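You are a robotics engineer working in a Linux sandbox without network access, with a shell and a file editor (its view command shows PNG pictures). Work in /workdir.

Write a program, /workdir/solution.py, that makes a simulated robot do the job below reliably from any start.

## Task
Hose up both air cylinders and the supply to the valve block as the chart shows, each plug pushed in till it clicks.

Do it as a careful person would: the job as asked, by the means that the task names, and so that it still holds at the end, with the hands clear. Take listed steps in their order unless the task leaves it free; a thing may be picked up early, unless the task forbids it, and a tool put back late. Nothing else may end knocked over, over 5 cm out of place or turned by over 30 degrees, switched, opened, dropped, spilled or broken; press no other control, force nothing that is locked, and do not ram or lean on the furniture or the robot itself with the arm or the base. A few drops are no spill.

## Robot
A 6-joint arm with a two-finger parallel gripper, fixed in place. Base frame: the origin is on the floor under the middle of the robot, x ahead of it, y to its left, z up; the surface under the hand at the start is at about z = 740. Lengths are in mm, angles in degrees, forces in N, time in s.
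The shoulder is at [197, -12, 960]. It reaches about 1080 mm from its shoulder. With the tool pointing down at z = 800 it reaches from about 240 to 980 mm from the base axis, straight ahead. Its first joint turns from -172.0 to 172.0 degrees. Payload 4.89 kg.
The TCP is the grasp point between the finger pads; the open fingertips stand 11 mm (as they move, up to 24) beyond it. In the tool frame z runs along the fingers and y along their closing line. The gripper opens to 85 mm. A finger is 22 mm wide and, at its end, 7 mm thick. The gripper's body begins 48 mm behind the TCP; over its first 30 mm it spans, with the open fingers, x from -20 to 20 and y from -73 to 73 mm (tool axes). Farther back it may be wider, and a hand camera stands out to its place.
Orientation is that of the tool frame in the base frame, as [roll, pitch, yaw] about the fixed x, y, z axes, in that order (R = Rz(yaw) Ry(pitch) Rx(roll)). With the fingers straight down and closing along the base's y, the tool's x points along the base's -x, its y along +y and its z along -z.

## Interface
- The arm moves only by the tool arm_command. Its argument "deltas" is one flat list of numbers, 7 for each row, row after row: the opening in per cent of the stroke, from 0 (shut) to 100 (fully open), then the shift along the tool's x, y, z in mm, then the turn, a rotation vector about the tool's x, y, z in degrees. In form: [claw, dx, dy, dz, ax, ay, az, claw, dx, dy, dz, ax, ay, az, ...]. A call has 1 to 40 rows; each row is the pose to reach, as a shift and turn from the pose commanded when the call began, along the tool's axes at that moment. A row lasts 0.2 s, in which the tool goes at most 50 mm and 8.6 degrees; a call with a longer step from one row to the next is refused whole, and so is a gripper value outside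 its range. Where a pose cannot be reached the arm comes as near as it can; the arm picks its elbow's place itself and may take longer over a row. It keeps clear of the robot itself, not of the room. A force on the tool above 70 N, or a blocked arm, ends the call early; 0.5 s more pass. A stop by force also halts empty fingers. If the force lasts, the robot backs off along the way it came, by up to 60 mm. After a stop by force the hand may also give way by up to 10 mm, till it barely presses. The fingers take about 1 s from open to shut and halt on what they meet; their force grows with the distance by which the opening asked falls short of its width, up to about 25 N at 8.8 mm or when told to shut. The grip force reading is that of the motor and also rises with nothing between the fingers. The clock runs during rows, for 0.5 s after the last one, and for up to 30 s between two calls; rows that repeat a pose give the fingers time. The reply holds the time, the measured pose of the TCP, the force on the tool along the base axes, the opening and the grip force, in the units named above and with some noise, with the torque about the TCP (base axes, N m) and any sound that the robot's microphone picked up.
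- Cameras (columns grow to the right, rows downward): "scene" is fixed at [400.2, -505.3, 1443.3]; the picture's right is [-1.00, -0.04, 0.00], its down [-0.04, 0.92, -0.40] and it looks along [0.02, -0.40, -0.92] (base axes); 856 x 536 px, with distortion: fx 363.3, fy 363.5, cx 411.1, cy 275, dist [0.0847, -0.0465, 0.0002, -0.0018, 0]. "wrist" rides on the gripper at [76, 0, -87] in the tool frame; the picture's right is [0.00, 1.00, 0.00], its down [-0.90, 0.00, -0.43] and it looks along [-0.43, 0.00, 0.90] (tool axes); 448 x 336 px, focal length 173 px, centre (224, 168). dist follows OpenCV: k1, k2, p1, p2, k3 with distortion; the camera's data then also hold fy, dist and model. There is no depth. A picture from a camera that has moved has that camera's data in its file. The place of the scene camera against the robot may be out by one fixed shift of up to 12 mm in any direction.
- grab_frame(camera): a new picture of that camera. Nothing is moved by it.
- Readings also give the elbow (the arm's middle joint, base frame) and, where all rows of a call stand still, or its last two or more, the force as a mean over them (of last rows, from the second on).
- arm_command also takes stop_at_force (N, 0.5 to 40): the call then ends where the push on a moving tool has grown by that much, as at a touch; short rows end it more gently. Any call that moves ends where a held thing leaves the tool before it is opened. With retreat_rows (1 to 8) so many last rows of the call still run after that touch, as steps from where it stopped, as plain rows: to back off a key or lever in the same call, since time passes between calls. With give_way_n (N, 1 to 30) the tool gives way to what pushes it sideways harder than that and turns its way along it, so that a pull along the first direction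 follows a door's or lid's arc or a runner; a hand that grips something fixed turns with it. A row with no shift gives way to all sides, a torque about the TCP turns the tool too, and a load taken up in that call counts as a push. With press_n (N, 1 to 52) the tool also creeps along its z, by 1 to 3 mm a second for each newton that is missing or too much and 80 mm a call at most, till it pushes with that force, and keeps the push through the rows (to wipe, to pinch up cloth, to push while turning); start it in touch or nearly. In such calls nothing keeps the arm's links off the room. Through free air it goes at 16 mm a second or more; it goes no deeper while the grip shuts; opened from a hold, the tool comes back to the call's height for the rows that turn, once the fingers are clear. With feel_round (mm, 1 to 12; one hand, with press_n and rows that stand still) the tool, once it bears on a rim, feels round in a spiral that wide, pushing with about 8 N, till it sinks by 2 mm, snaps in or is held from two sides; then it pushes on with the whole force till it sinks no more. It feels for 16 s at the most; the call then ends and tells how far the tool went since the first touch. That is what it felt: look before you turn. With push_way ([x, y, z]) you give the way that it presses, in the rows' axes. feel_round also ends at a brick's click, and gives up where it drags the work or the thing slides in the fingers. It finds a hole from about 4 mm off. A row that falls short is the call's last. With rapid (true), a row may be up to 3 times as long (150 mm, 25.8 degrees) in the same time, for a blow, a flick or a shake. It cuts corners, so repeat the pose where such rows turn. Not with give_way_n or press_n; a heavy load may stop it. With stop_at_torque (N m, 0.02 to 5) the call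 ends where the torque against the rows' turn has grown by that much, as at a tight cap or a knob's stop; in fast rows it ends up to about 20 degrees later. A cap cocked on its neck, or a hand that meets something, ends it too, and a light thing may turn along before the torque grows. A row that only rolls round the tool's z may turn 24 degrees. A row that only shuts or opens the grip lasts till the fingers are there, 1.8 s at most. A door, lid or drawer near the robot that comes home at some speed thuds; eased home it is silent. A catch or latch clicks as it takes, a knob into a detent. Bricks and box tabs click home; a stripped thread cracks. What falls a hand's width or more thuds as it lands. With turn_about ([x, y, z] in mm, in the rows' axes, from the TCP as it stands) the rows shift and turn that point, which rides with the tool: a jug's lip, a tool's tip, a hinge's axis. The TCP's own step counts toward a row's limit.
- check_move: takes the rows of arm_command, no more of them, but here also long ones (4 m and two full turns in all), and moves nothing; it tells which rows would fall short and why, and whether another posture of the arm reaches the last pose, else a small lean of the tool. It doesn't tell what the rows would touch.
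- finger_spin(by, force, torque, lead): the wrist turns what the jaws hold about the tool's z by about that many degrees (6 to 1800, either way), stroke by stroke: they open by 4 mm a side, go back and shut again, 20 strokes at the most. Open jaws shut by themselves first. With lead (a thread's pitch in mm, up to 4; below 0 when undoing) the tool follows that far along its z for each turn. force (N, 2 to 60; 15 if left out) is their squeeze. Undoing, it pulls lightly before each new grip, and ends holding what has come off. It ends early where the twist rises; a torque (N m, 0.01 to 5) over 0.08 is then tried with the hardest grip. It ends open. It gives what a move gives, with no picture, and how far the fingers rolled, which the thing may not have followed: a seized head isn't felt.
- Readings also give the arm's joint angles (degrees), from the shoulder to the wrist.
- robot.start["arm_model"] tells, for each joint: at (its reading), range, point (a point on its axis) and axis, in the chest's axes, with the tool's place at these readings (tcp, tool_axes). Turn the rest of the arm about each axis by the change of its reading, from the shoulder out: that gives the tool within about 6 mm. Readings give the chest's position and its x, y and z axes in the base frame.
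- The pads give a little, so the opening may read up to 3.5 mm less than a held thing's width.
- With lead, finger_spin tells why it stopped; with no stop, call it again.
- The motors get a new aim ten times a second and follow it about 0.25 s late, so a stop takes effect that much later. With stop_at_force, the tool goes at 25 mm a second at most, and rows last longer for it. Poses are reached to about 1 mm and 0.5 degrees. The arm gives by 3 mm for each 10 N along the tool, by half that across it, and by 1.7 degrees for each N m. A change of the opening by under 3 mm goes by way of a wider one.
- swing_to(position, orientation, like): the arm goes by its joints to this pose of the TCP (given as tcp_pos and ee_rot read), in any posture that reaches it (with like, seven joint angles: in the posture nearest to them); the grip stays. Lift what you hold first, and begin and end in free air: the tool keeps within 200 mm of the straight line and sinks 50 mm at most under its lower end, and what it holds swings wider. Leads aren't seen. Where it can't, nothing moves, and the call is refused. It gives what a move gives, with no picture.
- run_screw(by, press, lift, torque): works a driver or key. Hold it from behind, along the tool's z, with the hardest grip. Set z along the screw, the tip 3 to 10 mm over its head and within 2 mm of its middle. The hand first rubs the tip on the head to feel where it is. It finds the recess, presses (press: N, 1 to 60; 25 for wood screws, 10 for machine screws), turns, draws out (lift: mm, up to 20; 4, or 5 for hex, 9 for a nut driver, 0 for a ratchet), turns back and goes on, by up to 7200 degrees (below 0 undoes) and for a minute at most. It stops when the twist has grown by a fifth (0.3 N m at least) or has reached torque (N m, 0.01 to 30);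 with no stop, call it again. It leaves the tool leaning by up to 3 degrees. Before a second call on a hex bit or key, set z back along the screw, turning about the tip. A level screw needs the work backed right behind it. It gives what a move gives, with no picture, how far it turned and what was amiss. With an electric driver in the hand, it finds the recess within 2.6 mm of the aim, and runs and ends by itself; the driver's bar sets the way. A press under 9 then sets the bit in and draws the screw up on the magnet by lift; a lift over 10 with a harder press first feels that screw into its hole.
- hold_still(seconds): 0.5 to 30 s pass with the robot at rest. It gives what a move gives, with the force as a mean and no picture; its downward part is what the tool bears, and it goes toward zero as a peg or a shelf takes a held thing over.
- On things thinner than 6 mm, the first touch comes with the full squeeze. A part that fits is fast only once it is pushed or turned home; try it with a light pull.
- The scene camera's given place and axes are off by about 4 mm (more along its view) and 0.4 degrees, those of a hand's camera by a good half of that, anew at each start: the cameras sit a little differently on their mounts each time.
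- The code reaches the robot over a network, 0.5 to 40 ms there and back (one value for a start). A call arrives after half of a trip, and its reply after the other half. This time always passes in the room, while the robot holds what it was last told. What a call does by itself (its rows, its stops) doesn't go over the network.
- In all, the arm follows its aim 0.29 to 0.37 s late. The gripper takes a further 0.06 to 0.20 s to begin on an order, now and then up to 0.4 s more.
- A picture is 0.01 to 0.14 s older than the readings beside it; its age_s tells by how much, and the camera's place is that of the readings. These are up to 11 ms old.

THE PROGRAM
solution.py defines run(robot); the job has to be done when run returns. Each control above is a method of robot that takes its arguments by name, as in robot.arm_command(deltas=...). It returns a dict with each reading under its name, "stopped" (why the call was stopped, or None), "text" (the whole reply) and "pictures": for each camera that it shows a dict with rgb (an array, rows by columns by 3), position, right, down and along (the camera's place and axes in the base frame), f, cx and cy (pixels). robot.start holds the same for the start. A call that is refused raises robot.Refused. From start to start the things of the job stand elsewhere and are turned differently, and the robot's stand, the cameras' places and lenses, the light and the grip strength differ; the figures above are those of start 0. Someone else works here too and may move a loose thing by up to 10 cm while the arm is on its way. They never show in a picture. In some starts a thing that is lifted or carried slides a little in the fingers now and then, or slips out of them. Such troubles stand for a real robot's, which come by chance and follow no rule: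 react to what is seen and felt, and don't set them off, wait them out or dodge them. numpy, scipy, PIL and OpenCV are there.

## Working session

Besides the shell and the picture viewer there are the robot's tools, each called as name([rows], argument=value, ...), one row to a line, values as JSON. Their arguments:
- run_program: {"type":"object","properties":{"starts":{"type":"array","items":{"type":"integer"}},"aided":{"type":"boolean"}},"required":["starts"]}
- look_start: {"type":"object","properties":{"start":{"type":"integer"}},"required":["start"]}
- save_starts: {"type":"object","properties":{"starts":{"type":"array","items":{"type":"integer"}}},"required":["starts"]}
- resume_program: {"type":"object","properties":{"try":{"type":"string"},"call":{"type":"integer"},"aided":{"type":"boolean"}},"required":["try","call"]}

Start 0 reads:
clock: 0.0
tcp_pos: [149.9, -494.0, 1073.2]
ee_rot: [180.0, 0.0, 180.0]
force: [0.2, 0.1, -0.6]
moment: [0.03, 0.01, -0.03]
finger_gap: 85.3
grasp_force: 0.0
joint angles: [-95.2, -0.3, 0.0, 100.5, 100.2, 90.0, -95.2]
elbow: [67.9, 0.6, 1386.1]
chest position: [0.1, 0.1, 959.9]
chest axes: [[1.0, 0.0, 0.0], [0.0, 1.0, 0.0], [0.0, 0.0, 1.0]]
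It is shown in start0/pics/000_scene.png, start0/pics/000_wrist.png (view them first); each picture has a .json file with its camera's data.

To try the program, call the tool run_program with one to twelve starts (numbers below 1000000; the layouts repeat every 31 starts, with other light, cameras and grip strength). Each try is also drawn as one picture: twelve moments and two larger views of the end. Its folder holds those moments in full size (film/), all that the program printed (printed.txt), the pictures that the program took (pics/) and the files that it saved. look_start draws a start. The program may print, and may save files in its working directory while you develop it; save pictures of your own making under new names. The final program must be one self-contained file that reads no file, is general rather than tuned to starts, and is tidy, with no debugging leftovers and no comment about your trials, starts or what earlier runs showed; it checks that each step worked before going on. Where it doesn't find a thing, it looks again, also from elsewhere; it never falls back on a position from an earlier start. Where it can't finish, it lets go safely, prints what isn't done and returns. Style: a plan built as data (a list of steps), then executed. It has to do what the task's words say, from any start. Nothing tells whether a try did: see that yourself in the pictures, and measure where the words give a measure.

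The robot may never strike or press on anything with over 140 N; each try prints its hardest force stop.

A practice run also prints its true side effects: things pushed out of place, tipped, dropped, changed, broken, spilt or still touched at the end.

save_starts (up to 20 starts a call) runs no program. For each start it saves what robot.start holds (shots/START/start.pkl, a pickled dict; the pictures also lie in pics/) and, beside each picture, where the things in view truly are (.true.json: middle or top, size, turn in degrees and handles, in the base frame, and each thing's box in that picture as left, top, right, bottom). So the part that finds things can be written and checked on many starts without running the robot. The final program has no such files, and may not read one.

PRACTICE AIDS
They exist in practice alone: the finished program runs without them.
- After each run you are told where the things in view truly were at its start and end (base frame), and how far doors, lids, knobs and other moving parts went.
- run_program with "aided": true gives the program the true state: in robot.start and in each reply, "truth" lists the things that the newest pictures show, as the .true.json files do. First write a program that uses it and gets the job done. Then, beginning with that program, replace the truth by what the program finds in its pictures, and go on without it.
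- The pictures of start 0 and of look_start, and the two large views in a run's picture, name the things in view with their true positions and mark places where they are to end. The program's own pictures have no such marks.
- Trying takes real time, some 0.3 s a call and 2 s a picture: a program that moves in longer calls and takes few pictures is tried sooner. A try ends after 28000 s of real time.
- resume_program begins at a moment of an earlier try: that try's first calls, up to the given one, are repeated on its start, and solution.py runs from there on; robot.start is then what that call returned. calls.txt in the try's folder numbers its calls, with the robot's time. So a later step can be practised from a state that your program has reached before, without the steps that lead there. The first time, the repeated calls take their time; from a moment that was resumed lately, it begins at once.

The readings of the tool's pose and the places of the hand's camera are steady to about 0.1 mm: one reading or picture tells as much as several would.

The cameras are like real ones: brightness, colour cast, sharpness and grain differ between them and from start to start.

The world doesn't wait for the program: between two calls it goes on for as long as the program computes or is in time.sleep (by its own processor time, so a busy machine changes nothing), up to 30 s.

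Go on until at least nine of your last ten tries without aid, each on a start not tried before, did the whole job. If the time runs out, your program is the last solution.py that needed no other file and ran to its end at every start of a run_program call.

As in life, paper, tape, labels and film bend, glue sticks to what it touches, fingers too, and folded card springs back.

```bash
cd /workdir; ls -laR . | head -50; cat start0/pics/*.json; nproc; free -g; python3 -c "import cv2, scipy, numpy; print(cv2.__version__, scipy.__version__, numpy.__version__)"
```

```text
.:
total 16
drwxr-xr-x  4 agent agent 4096 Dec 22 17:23 .
drwxr-xr-x 22 root  root  4096 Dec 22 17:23 ..
drwxr-xr-x  2 agent agent 4096 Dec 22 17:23 pics
drwxr-xr-x  3 agent agent 4096 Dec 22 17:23 start0

./pics:
total 8
drwxr-xr-x 2 agent agent 4096 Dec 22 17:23 .
drwxr-xr-x 4 agent agent 4096 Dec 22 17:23 ..

./start0:
total 12
drwxr-xr-x 3 agent agent 4096 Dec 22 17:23 .
drwxr-xr-x 4 agent agent 4096 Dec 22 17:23 ..
drwxr-xr-x 2 agent agent 4096 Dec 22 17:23 pics

./start0/pics:
total 720
drwxr-xr-x 2 agent agent   4096 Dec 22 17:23 .
drwxr-xr-x 3 agent agent   4096 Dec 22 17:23 ..
-rw-r--r-- 1 agent agent    277 Jan  1  1970 000_scene.json
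-rw-r--r-- 1 agent agent 525415 Jan  1  1970 000_scene.png
-rw-r--r-- 1 agent agent    187 Jan  1  1970 000_wrist.json
-rw-r--r-- 1 agent agent 191919 Jan  1  1970 000_wrist.png
{"position": [400.2, -505.3, 1443.3], "right": [-0.9992, -0.0392, 0.0], "down": [-0.0359, 0.9168, -0.3978], "along": [0.0156, -0.3975, -0.9175], "f": 363.3, "cx": 411.1, "cy": 275.0, "fy": 363.5, "dist": [0.0847, -0.0465, 0.0002, -0.0018, 0], "model": "radial", "age_s": 0.113}{"position": [73.1, -494.6, 1160.3], "right": [-0.0001, 1.0, 0.0004], "down": [0.9029, -0.0, 0.43], "along": [0.43, 0.0004, -0.9029], "f": 173.4, "cx": 224.0, "cy": 168.0, "age_s": 0.042}2
               total        used        free      shared  buff/cache   available
Mem:               3           0           3           0           0           3
Swap:              0           0           0
4.12.0 1.16.1 2.3.5
```

View /workdir/start0/pics/000_scene.png

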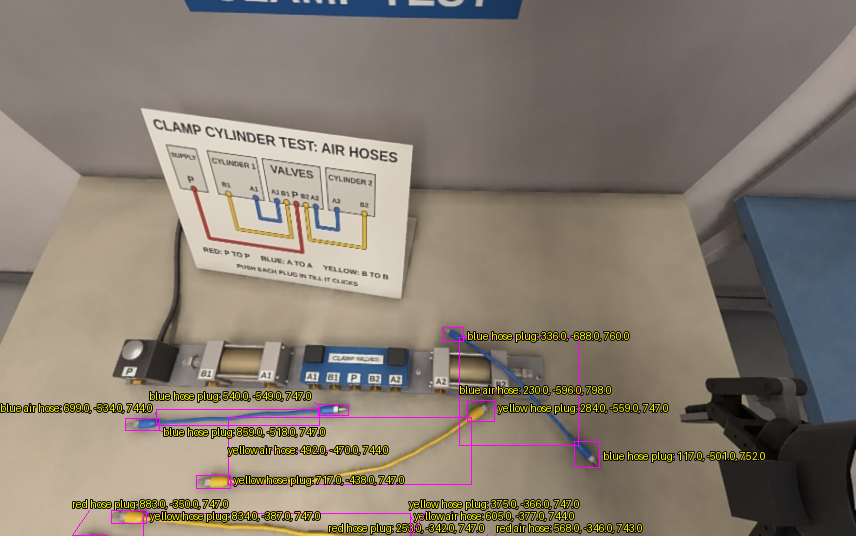

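View /workdir/start0/pics/000_wrist.png

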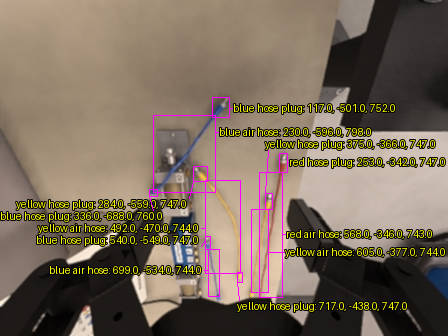

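save_starts(starts=[0,1,2,3,4,5,6,7,8,9,10,11,12,13,14,15,16,17,18,19])

```text
shots/0: start.pkl, pics/000_scene.true.json, pics/000_wrist.true.json
shots/1: start.pkl, pics/000_scene.true.json, pics/000_wrist.true.json
shots/2: start.pkl, pics/000_scene.true.json, pics/000_wrist.true.json
shots/3: start.pkl, pics/000_scene.true.json, pics/000_wrist.true.json
shots/4: start.pkl, pics/000_scene.true.json, pics/000_wrist.true.json
shots/5: start.pkl, pics/000_scene.true.json, pics/000_wrist.true.json
shots/6: start.pkl, pics/000_scene.true.json, pics/000_wrist.true.json
shots/7: start.pkl, pics/000_scene.true.json, pics/000_wrist.true.json
shots/8: start.pkl, pics/000_scene.true.json, pics/000_wrist.true.json
shots/9: start.pkl, pics/000_scene.true.json, pics/000_wrist.true.json
shots/10: start.pkl, pics/000_scene.true.json, pics/000_wrist.true.json
shots/11: start.pkl, pics/000_scene.true.json, pics/000_wrist.true.json
shots/12: start.pkl, pics/000_scene.true.json, pics/000_wrist.true.json
shots/13: start.pkl, pics/000_scene.true.json, pics/000_wrist.true.json
shots/14: start.pkl, pics/000_scene.true.json, pics/000_wrist.true.json
shots/15: start.pkl, pics/000_scene.true.json, pics/000_wrist.true.json
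shots/16: start.pkl, pics/000_scene.true.json, pics/000_wrist.true.json
shots/17: start.pkl, pics/000_scene.true.json, pics/000_wrist.true.json
shots/18: start.pkl, pics/000_scene.true.json, pics/000_wrist.true.json
shots/19: start.pkl, pics/000_scene.true.json, pics/000_wrist.true.json
```

look_start(start=1)

```text
clock: 0.0
tcp_pos: [456.6, -249.2, 1092.6]
ee_rot: [-180.0, 0.0, -180.0]
force: [0.0, -0.3, -0.1]
moment: [0.01, -0.02, -0.01]
finger_gap: 85.2
grasp_force: 0.0
joint angles: [-48.8, -5.4, 0.0, 102.5, 97.1, 90.0, -48.8]
elbow: [38.9, 37.2, 1385.2]
chest position: [0.3, 0.1, 960.1]
chest axes: [[1.0, 0.0, 0.0], [0.0, 1.0, 0.0], [0.0, 0.0, 1.0]]
pictures: runs/002_start1/pics/000_scene.png, runs/002_start1/pics/000_wrist.png
```

save_starts(starts=[20,21,22,23,24,25,26,27,28,29,30,31,32])

```text
shots/20: start.pkl, pics/000_scene.true.json, pics/000_wrist.true.json
shots/21: start.pkl, pics/000_scene.true.json, pics/000_wrist.true.json
shots/22: start.pkl, pics/000_scene.true.json, pics/000_wrist.true.json
shots/23: start.pkl, pics/000_scene.true.json, pics/000_wrist.true.json
shots/24: start.pkl, pics/000_scene.true.json, pics/000_wrist.true.json
shots/25: start.pkl, pics/000_scene.true.json, pics/000_wrist.true.json
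shots/26: start.pkl, pics/000_scene.true.json, pics/000_wrist.true.json
shots/27: start.pkl, pics/000_scene.true.json, pics/000_wrist.true.json
shots/28: start.pkl, pics/000_scene.true.json, pics/000_wrist.true.json
shots/29: start.pkl, pics/000_scene.true.json, pics/000_wrist.true.json
shots/30: start.pkl, pics/000_scene.true.json, pics/000_wrist.true.json
shots/31: start.pkl, pics/000_scene.true.json, pics/000_wrist.true.json
shots/32: start.pkl, pics/000_scene.true.json, pics/000_wrist.true.json
```

```bash
cd /workdir; ls shots/0 shots/0/pics; cat shots/0/pics/000_scene.true.json; echo; cat shots/0/pics/000_wrist.true.json; echo; python3 -c "
import pickle
s=pickle.load(open('shots/0/start.pkl','rb'))
for k,v in s.items():
    if k=='pictures':
        for c,p in v.items(): print(c,{a:(b if a!='rgb' else b.shape) for a,b in p.items()})
    else: print(k,v)
"
```

```text
shots/0:
pics
start.pkl

shots/0/pics:
000_scene.json
000_scene.png
000_scene.true.json
000_wrist.json
000_wrist.png
000_wrist.true.json
{"time_s": 0.0, "things": [{"name": "red air hose", "centre": [568.0, -346.0, 743.0], "corners": [[858.0, -350.0, 747.0], [858.0, -350.0, 747.0], [278.0, -343.0, 747.0], [278.0, -343.0, 747.0]], "top_z": 747.0, "box": [103, 539, 492, 572]}, {"name": "red hose plug", "centre": [883.0, -350.0, 747.0], "size": [15.0, 17.0, 50.0], "yaw": 1.0, "tilt": 90, "foot_top_z": [740.0, 755.0], "box": [72, 535, 107, 549]}, {"name": "red hose plug", "centre": [253.0, -342.0, 747.0], "size": [15.0, 17.0, 50.0], "yaw": 1.0, "tilt": 90, "foot_top_z": [740.0, 755.0], "box": [491, 563, 526, 579]}, {"name": "yellow air hose", "centre": [605.0, -377.0, 744.0], "corners": [[809.0, -386.0, 747.0], [400.0, -368.0, 747.0], [400.0, -368.0, 747.0], [809.0, -386.0, 747.0]], "top_z": 747.0, "box":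 [143, 513, 410, 549]}, {"name": "yellow hose plug", "centre": [834.0, -387.0, 747.0], "size": [15.0, 17.0, 50.0], "yaw": 0.0, "tilt": 90, "foot_top_z": [740.0, 755.0], "box": [111, 510, 146, 523]}, {"name": "yellow hose plug", "centre": [375.0, -366.0, 747.0], "size": [15.0, 17.0, 50.0], "yaw": 0.0, "tilt": 90, "foot_top_z": [740.0, 755.0], "box": [409, 538, 443, 554]}, {"name": "yellow air hose", "centre": [492.0, -470.0, 744.0], "corners": [[693.0, -439.0, 747.0], [693.0, -439.0, 747.0], [305.0, -544.0, 747.0], [305.0, -544.0, 747.0]], "top_z": 747.0, "box": [228, 417, 471, 484]}, {"name": "yellow hose plug", "centre": [717.0, -438.0, 747.0], "size": [15.0, 17.0, 50.0], "yaw": 4.0, "tilt": 90, "foot_top_z": [740.0, 755.0], "box": [196, 475, 230, 488]}, {"name": "yellow hose plug", "centre": [284.0, -559.0, 747.0], "size": [15.0, 17.0, 50.0], "yaw": 43.0, "tilt": 90, "foot_top_z": [740.0, 755.0], "box": [467, 400, 494, 421]}, {"name": "blue air hose", "centre": [699.0, -534.0, 744.0], "corners": [[834.0, -521.0, 747.0], [834.0, -521.0, 747.0], [565.0, -547.0, 747.0], [565.0, -547.0, 747.0]], "top_z": 747.0, "box": [156, 409, 319, 425]}, {"name": "blue hose plug", "centre": [859.0, -518.0, 747.0], "size": [15.0, 17.0, 50.0], "yaw": 5.0, "tilt": 90, "foot_top_z": [740.0, 755.0], "box": [125, 418, 159, 430]}, {"name": "blue hose plug", "centre": [540.0, -549.0, 747.0], "size": [15.0, 17.0, 50.0], "yaw": 5.0, "tilt": 90, "foot_top_z": [740.0, 755.0], "box": [318, 404, 348, 415]}, {"name": "blue air hose", "centre": [230.0, -596.0, 798.0], "corners": [[321.0, -675.0, 776.0], [134.0, -516.0, 761.0], [134.0, -516.0, 761.0], [321.0, -675.0, 776.0]], "top_z": 819.0, "box": [459, 337, 578, 445]}, {"name": "blue hose plug", "centre": [336.0, -688.0, 760.0], "size": [15.0, 17.0, 50.0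], "yaw": -22.0, "tilt": 51, "foot_top_z": [737.0, 783.0], "box": [442, 327, 463, 341]}, {"name": "blue hose plug", "centre": [117.0, -501.0, 752.0], "size": [15.0, 17.0, 50.0], "yaw": -76.0, "tilt": 69, "foot_top_z": [734.0, 770.0], "box": [574, 441, 599, 467]}]}
{"time_s": 0.0, "things": [{"name": "red air hose", "centre": [568.0, -346.0, 743.0], "corners": [[858.0, -350.0, 747.0], [858.0, -350.0, 747.0], [278.0, -343.0, 747.0], [278.0, -343.0, 747.0]], "top_z": 747.0, "box": [259, 172, 282, 297]}, {"name": "red hose plug", "centre": [883.0, -350.0, 747.0], "size": [15.0, 17.0, 50.0], "yaw": 1.0, "tilt": 90, "foot_top_z": [740.0, 755.0]}, {"name": "red hose plug", "centre": [253.0, -342.0, 747.0], "size": [15.0, 17.0, 50.0], "yaw": 1.0, "tilt": 90, "foot_top_z": [740.0, 755.0], "box": [279, 153, 287, 172]}, {"name": "yellow air hose", "centre": [605.0, -377.0, 744.0], "corners": [[809.0, -386.0, 747.0], [400.0, -368.0, 747.0], [400.0, -368.0, 747.0], [809.0, -386.0, 747.0]], "top_z": 747.0, "box": [251, 209, 268, 292]}, {"name": "yellow hose plug", "centre": [834.0, -387.0, 747.0], "size": [15.0, 17.0, 50.0], "yaw": 0.0, "tilt": 90, "foot_top_z": [740.0, 755.0]}, {"name": "yellow hose plug", "centre": [375.0, -366.0, 747.0], "size": [15.0, 17.0, 50.0], "yaw": 0.0, "tilt": 90, "foot_top_z": [740.0, 755.0], "box": [265, 193, 272, 209]}, {"name": "yellow air hose", "centre": [492.0, -470.0, 744.0], "corners": [[693.0, -439.0, 747.0], [693.0, -439.0, 747.0], [305.0, -544.0, 747.0], [305.0, -544.0, 747.0]], "top_z": 747.0, "box": [205, 180, 240, 273]}, {"name": "yellow hose plug", "centre": [717.0, -438.0, 747.0], "size": [15.0, 17.0, 50.0], "yaw": 4.0, "tilt": 90, "foot_top_z": [740.0, 755.0], "box": [237, 272, 242, 282]}, {"name": "yellow hose plug", "centre": [284.0, -559.0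, 747.0], "size": [15.0, 17.0, 50.0], "yaw": 43.0, "tilt": 90, "foot_top_z": [740.0, 755.0], "box": [193, 166, 207, 181]}, {"name": "blue air hose", "centre": [699.0, -534.0, 744.0], "corners": [[834.0, -521.0, 747.0], [834.0, -521.0, 747.0], [565.0, -547.0, 747.0], [565.0, -547.0, 747.0]], "top_z": 747.0, "box": [208, 249, 219, 296]}, {"name": "blue hose plug", "centre": [859.0, -518.0, 747.0], "size": [15.0, 17.0, 50.0], "yaw": 5.0, "tilt": 90, "foot_top_z": [740.0, 755.0]}, {"name": "blue hose plug", "centre": [540.0, -549.0, 747.0], "size": [15.0, 17.0, 50.0], "yaw": 5.0, "tilt": 90, "foot_top_z": [740.0, 755.0], "box": [205, 236, 210, 249]}, {"name": "blue air hose", "centre": [230.0, -596.0, 798.0], "corners": [[321.0, -675.0, 776.0], [134.0, -516.0, 761.0], [134.0, -516.0, 761.0], [321.0, -675.0, 776.0]], "top_z": 819.0, "box": [153, 115, 215, 192]}, {"name": "blue hose plug", "centre": [336.0, -688.0, 760.0], "size": [15.0, 17.0, 50.0], "yaw": -22.0, "tilt": 51, "foot_top_z": [737.0, 783.0], "box": [149, 189, 157, 196]}, {"name": "blue hose plug", "centre": [117.0, -501.0, 752.0], "size": [15.0, 17.0, 50.0], "yaw": -76.0, "tilt": 69, "foot_top_z": [734.0, 770.0], "box": [212, 97, 229, 117]}]}
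stopped None
text clock: 0.0
tcp_pos: [149.9, -494.0, 1073.2]
ee_rot: [180.0, 0.0, 180.0]
force: [0.2, 0.1, -0.6]
moment: [0.03, 0.01, -0.03]
finger_gap: 85.3
grasp_force: 0.0
joint angles: [-95.2, -0.3, 0.0, 100.5, 100.2, 90.0, -95.2]
elbow: [67.9, 0.6, 1386.1]
chest position: [0.1, 0.1, 959.9]
chest axes: [[1.0, 0.0, 0.0], [0.0, 1.0, 0.0], [0.0, 0.0, 1.0]]
clock 0.0
tcp_pos [149.9, -494.0, 1073.2]
ee_rot [180.0, 0.0, 180.0]
force [0.2, 0.1, -0.6]
moment [0.03, 0.01, -0.03]
finger_gap 85.3
grasp_force 0.0
joint angles [-95.2, -0.3, 0.0, 100.5, 100.2, 90.0, -95.2]
elbow [67.9, 0.6, 1386.1]
chest position [0.1, 0.1, 959.9]
chest axes [[1.0, 0.0, 0.0], [0.0, 1.0, 0.0], [0.0, 0.0, 1.0]]
scene {'position': array([ 400.2, -505.3, 1443.3]), 'right': array([-0.9992, -0.0392,  0.    ]), 'down': array([-0.0359,  0.9168, -0.3978]), 'along': array([ 0.0156, -0.3975, -0.9175]), 'f': 363.3, 'cx': 411.1, 'cy': 275.0, 'fy': 363.5, 'dist': array([ 0.0847, -0.0465,  0.0002, -0.0018,  0.    ]), 'model': 'radial', 'age_s': 0.113, 'rgb': (536, 856, 3)}
wrist {'position': array([  73.1, -494.6, 1160.3]), 'right': array([-1.e-04,  1.e+00,  4.e-04]), 'down': array([ 0.9029, -0.    ,  0.43  ]), 'along': array([ 4.300e-01,  4.000e-04, -9.029e-01]), 'f': 173.4, 'cx': 224.0, 'cy': 168.0, 'age_s': 0.042, 'rgb': (336, 448, 3)}
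arm_model {'at': [-95.19, -0.26, 0.0, 100.49, 100.23, 90.0, -95.19], 'range': [[-170.0, 170.0], [-95.0, 112.0], [0.0, 0.0], [2.0, 164.0], [-66.0, 273.0], [-170.0, 170.0], [-175.0, 175.0]], 'point': [[60.0, 0.0, 0.0], [197.4, -12.5, 0.0], [197.4, -12.5, 0.0], [67.1, 1.3, 425.0], [32.3, -382.9, 355.4], [158.7, -394.4, 355.4], [149.7, -494.0, 255.4]], 'axis': [[0.0, 0.0, 1.0], [0.9959, -0.0905, 0.0], [0.0, 0.0, 0.0], [0.9959, -0.0905, 0.0], [-0.9959, 0.0905, 0.0], [0.0905, 0.9959, 0.0], [0.0, 0.0, -1.0]], 'slides': [False, False, False, False, False, False, False], 'tcp': [149.7, -494.0, 113.3], 'tool_axes': [[-1.0, 0.0, 0.0], [0.0, 1.0, 0.0], [0.0, 0.0, -1.0]]}
```

View /workdir/runs/002_start1/pics/000_scene.png

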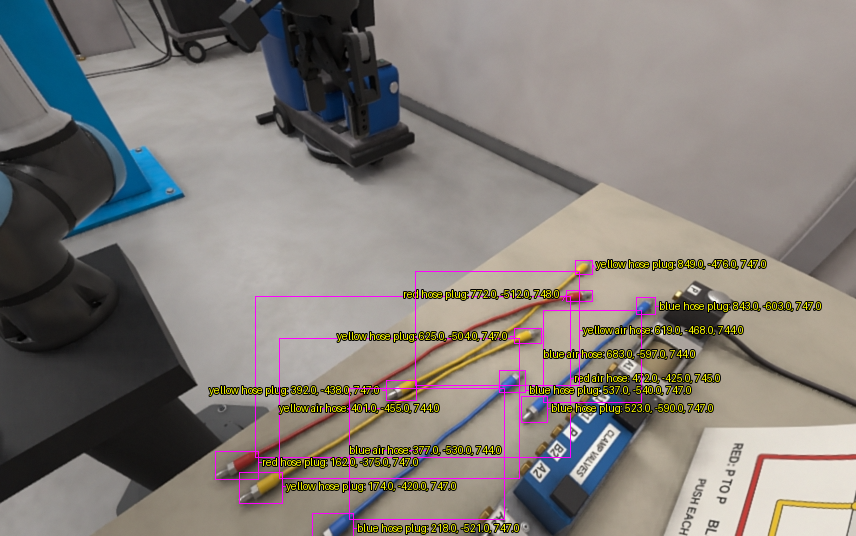

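```bash
cd /workdir; mkdir -p v; cat > montage.py <<'E'
import sys, cv2, numpy as np
def montage(paths, out, cols, w=None, labels=None):
    ims=[cv2.imread(p) if isinstance(p,str) else p for p in paths]
    if w is None: w=ims[0].shape[1]
    h=int(ims[0].shape[0]*w/ims[0].shape[1])
    ims=[cv2.resize(i,(w,h),interpolation=cv2.INTER_AREA if w<i.shape[1] else cv2.INTER_CUBIC) for i in ims]
    for k,i in enumerate(ims):
        cv2.putText(i,str(labels[k] if labels else k),(4,18),0,0.6,(0,255,0),2)
    while len(ims)%cols: ims.append(np.zeros_like(ims[0]))
    cv2.imwrite(out,np.vstack([np.hstack(ims[r:r+cols]) for r in range(0,len(ims),cols)]))
E
python3 -c "
from montage import *
for a,b in((0,12),(12,24),(24,33)):
    montage([f'shots/{i}/pics/000_scene.png' for i in range(a,b)],f'v/sc{a}.png',3,640,list(range(a,b)))
montage([f'shots/{i}/pics/000_wrist.png' for i in range(0,20)],f'v/wr.png',5,400,list(range(0,20)))
import pickle
for i in range(33):
    s=pickle.load(open(f'shots/{i}/start.pkl','rb'))
    c=s['pictures']['scene'];w=s['pictures']['wrist']
    print(i,s['tcp_pos'],s['ee_rot'],c['position'],c['along'],c['f'],c['rgb'].shape,w['f'],w.get('dist'),w['rgb'].shape,s['chest position'],s['arm_model']['point'][0])
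"
```

```text
0 [149.9, -494.0, 1073.2] [180.0, 0.0, 180.0] [ 400.2 -505.3 1443.3] [ 0.0156 -0.3975 -0.9175] 363.3 (536, 856, 3) 173.4 None (336, 448, 3) [0.1, 0.1, 959.9] [60.0, 0.0, 0.0]
1 [456.6, -249.2, 1092.6] [-180.0, 0.0, -180.0] [ 226.  -643.1 1285.9] [ 0.45    0.519  -0.7267] 366.7 (536, 856, 3) 173.4 None (336, 448, 3) [0.3, 0.1, 960.1] [60.0, 0.0, 0.0]
2 [354.5, -495.3, 1109.4] [-180.0, 0.0, -180.0] [  56.9 -644.9 1285.4] [ 0.5205  0.3921 -0.7585] 362.1 (536, 856, 3) 173.4 None (336, 448, 3) [0.1, -0.1, 960.0] [60.0, 0.0, 0.0]
3 [603.0, -37.3, 1100.9] [-180.0, 0.0, 180.0] [ 401.8  639.1 1448.2] [ 0.1321 -0.8235 -0.5517] 383.4 (536, 856, 3) 173.4 None (336, 448, 3) [0.0, 0.1, 960.1] [60.0, 0.0, 0.0]
4 [424.8, -181.1, 1071.7] [-179.9, 0.0, -180.0] [ 402.9  637.2 1293.2] [ 0.2158 -0.9615 -0.1698] 387.7 (536, 856, 3) 173.4 None (336, 448, 3) [0.0, 0.1, 960.0] [60.0, 0.0, 0.0]
5 [297.1, -510.2, 1127.4] [180.0, 0.0, -180.0] [  57.8 -494.5 1286.2] [ 0.584   0.4157 -0.6972] 386.1 (536, 856, 3) 173.4 None (336, 448, 3) [0.1, 0.1, 960.1] [60.0, 0.0, 0.0]
6 [524.4, -329.2, 1107.4] [-180.0, 0.0, -180.0] [ 398.3  488.  1290.1] [-0.1321 -0.9047 -0.4051] 431.1 (536, 856, 3) 173.4 None (336, 448, 3) [0.1, -0.0, 960.0] [60.0, 0.0, 0.0]
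7 [531.1, -192.8, 1122.7] [-180.0, 0.0, -180.0] [ 395.6  488.  1451.8] [-0.3327 -0.902  -0.2751] 427.1 (536, 856, 3) 173.4 None (336, 448, 3) [-0.1, 0.1, 959.9] [60.0, 0.0, 0.0]
8 [210.4, -528.4, 1112.7] [180.0, 0.0, -180.0] [ 400.5 -644.6 1443.4] [ 0.0418  0.4116 -0.9104] 377.6 (536, 856, 3) 173.4 None (336, 448, 3) [-0.1, -0.1, 960.0] [60.0, 0.0, 0.0]
9 [559.1, -43.1, 1040.7] [-180.0, 0.0, 180.0] [ 402.  -498.  1442.5] [ 0.1552  0.1479 -0.9768] 364.8 (536, 856, 3) 173.4 None (336, 448, 3) [-0.0, 0.2, 960.0] [60.0, 0.0, 0.0]
10 [320.6, -443.4, 1096.3] [-180.0, 0.0, -180.0] [ 400.1 -651.7 1442.3] [ 0.0037 -0.1219 -0.9925] 364.8 (536, 856, 3) 173.4 None (336, 448, 3) [-0.1, 0.1, 959.9] [60.0, 0.0, 0.0]
11 [233.8, -451.5, 1094.7] [-180.0, 0.0, -180.0] [ 403.1  490.2 1447. ] [ 0.2352 -0.736  -0.6347] 372.1 (536, 856, 3) 173.4 None (336, 448, 3) [0.0, -0.1, 960.2] [60.0, 0.0, 0.0]
12 [524.5, -324.4, 1076.4] [-180.0, 0.0, 180.0] [  58.  -499.2 1285. ] [ 0.6051  0.0628 -0.7936] 364.8 (536, 856, 3) 173.4 None (336, 448, 3) [-0.0, -0.0, 960.0] [60.0, 0.0, 0.0]
13 [380.8, -331.0, 1050.2] [-180.0, 0.0, 180.0] [ 222.2 -505.  1443.4] [ 0.1661 -0.3773 -0.9111] 364.8 (536, 856, 3) 173.4 None (336, 448, 3) [0.4, 0.1, 960.1] [60.0, 0.0, 0.0]
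14 [441.8, -302.6, 1090.6] [180.0, 0.0, 180.0] [ 401.5 -498.8 1442.3] [ 0.1118  0.0944 -0.9892] 426.9 (536, 856, 3) 173.4 None (336, 448, 3) [-0.0, -0.0, 960.0] [60.0, 0.0, 0.0]
15 [443.1, -173.2, 1101.5] [-180.0, 0.0, 180.0] [  59.6 -649.8 1446.4] [ 0.7279  0.0127 -0.6856] 361.8 (536, 856, 3) 173.4 None (336, 448, 3) [0.1, 0.0, 960.1] [60.0, 0.0, 0.0]
16 [369.3, -425.9, 1106.6] [-180.0, 0.0, -180.0] [ 392.2  490.3 1450.9] [-0.5883 -0.7334 -0.3406] 362.8 (536, 856, 3) 173.4 None (336, 448, 3) [-0.1, -0.1, 960.2] [60.0, 0.0, 0.0]
17 [537.4, -121.0, 1073.6] [180.0, 0.0, -180.0] [ 222.9 -641.2 1286. ] [ 0.2165  0.6618 -0.7178] 368.0 (536, 856, 3) 173.4 None (336, 448, 3) [0.3, 0.0, 960.1] [60.0, 0.0, 0.0]
18 [559.3, 32.4, 1034.6] [180.0, 0.0, 180.0] [ 227.2 -644.4 1285.9] [ 0.5485  0.4229 -0.7214] 364.8 (536, 856, 3) 173.4 None (336, 448, 3) [0.2, 0.1, 960.0] [60.0, 0.0, 0.0]
19 [147.5, -502.9, 1062.9] [180.0, 0.0, 180.0] [ 396.2 -645.9 1443.4] [-0.2867  0.3099 -0.9065] 364.1 (536, 856, 3) 173.4 None (336, 448, 3) [0.1, 0.1, 960.0] [60.0, 0.0, 0.0]
20 [421.7, -277.0, 1049.7] [-180.0, 0.0, -180.0] [  54.9 -495.5 1444. ] [ 0.3732  0.3427 -0.8621] 450.0 (536, 856, 3) 173.4 None (336, 448, 3) [0.0, 0.2, 960.1] [60.0, 0.0, 0.0]
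21 [303.9, -479.6, 1056.1] [180.0, 0.0, -180.0] [ 402.1 -642.3 1444.9] [ 0.1591  0.5805 -0.7986] 371.9 (536, 856, 3) 173.4 None (336, 448, 3) [0.1, 0.1, 959.8] [60.0, 0.0, 0.0]
22 [157.3, -471.7, 1055.1] [180.0, 0.0, -180.0] [ 398.6 -645.8 1443. ] [-0.1073  0.3174 -0.9422] 433.7 (536, 856, 3) 173.4 None (336, 448, 3) [-0.1, 0.1, 959.8] [60.0, 0.0, 0.0]
23 [127.0, -424.3, 1090.6] [180.0, 0.0, -180.0] [ 399.  -499.  1442.3] [-0.0774  0.0733 -0.9943] 364.8 (536, 856, 3) 173.4 None (336, 448, 3) [0.1, 0.0, 960.1] [60.0, 0.0, 0.0]
24 [521.2, -90.0, 1074.1] [180.0, 0.0, -180.0] [ 394.6  638.3 1292.6] [-0.4067 -0.8883 -0.2134] 396.0 (536, 856, 3) 173.4 None (336, 448, 3) [0.0, -0.0, 960.0] [60.0, 0.0, 0.0]
25 [177.7, -584.0, 1055.5] [-180.0, 0.0, 180.0] [ 401.6 -503.2 1442.8] [ 0.1258 -0.2423 -0.962 ] 378.1 (536, 856, 3) 173.4 None (336, 448, 3) [-0.1, 0.3, 960.1] [60.0, 0.0, 0.0]
26 [354.1, -496.1, 1032.9] [-180.0, 0.0, -180.0] [ 398.6  487.5 1451.3] [-0.1    -0.9446 -0.3126] 373.9 (536, 856, 3) 173.4 None (336, 448, 3) [-0.2, 0.1, 960.0] [60.0, 0.0, 0.0]
27 [258.6, -491.0, 1123.4] [-180.0, 0.0, -180.0] [ 401.1 -641.9 1445. ] [ 0.0854  0.6069 -0.7902] 374.1 (536, 856, 3) 173.4 None (336, 448, 3) [-0.0, 0.1, 960.0] [60.0, 0.0, 0.0]
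28 [313.6, -309.1, 1109.6] [-179.9, 0.0, -179.9] [ 221.3 -503.  1282.7] [ 0.0982 -0.2341 -0.9673] 364.8 (536, 856, 3) 173.4 None (336, 448, 3) [-0.0, 0.1, 959.9] [60.0, 0.0, 0.0]
29 [433.3, -300.7, 1043.4] [180.0, 0.0, -180.0] [ 223.4 -646.5 1443.1] [ 0.2571  0.2655 -0.9292] 404.5 (536, 856, 3) 173.4 None (336, 448, 3) [-0.0, -0.0, 960.1] [60.0, 0.0, 0.0]
30 [43.7, -615.4, 1027.0] [-180.0, 0.0, 179.9] [ 226.3 -501.9 1443.9] [ 0.4712 -0.1436 -0.8702] 364.8 (536, 856, 3) 173.4 None (336, 448, 3) [0.1, -0.2, 959.8] [60.0, 0.0, 0.0]
31 [544.4, -133.5, 1122.2] [-180.0, 0.1, -180.0] [  57.1 -646.  1445. ] [ 0.5367  0.305  -0.7867] 381.7 (536, 856, 3) 173.4 None (336, 448, 3) [0.2, -0.0, 959.9] [60.0, 0.0, 0.0]
32 [398.5, -479.9, 1069.6] [180.0, 0.0, -180.0] [  58.7 -497.9 1285.7] [ 0.6596  0.1558 -0.7353] 383.3 (536, 856, 3) 173.4 None (336, 448, 3) [0.0, 0.2, 960.1] [60.0, 0.0, 0.0]
```

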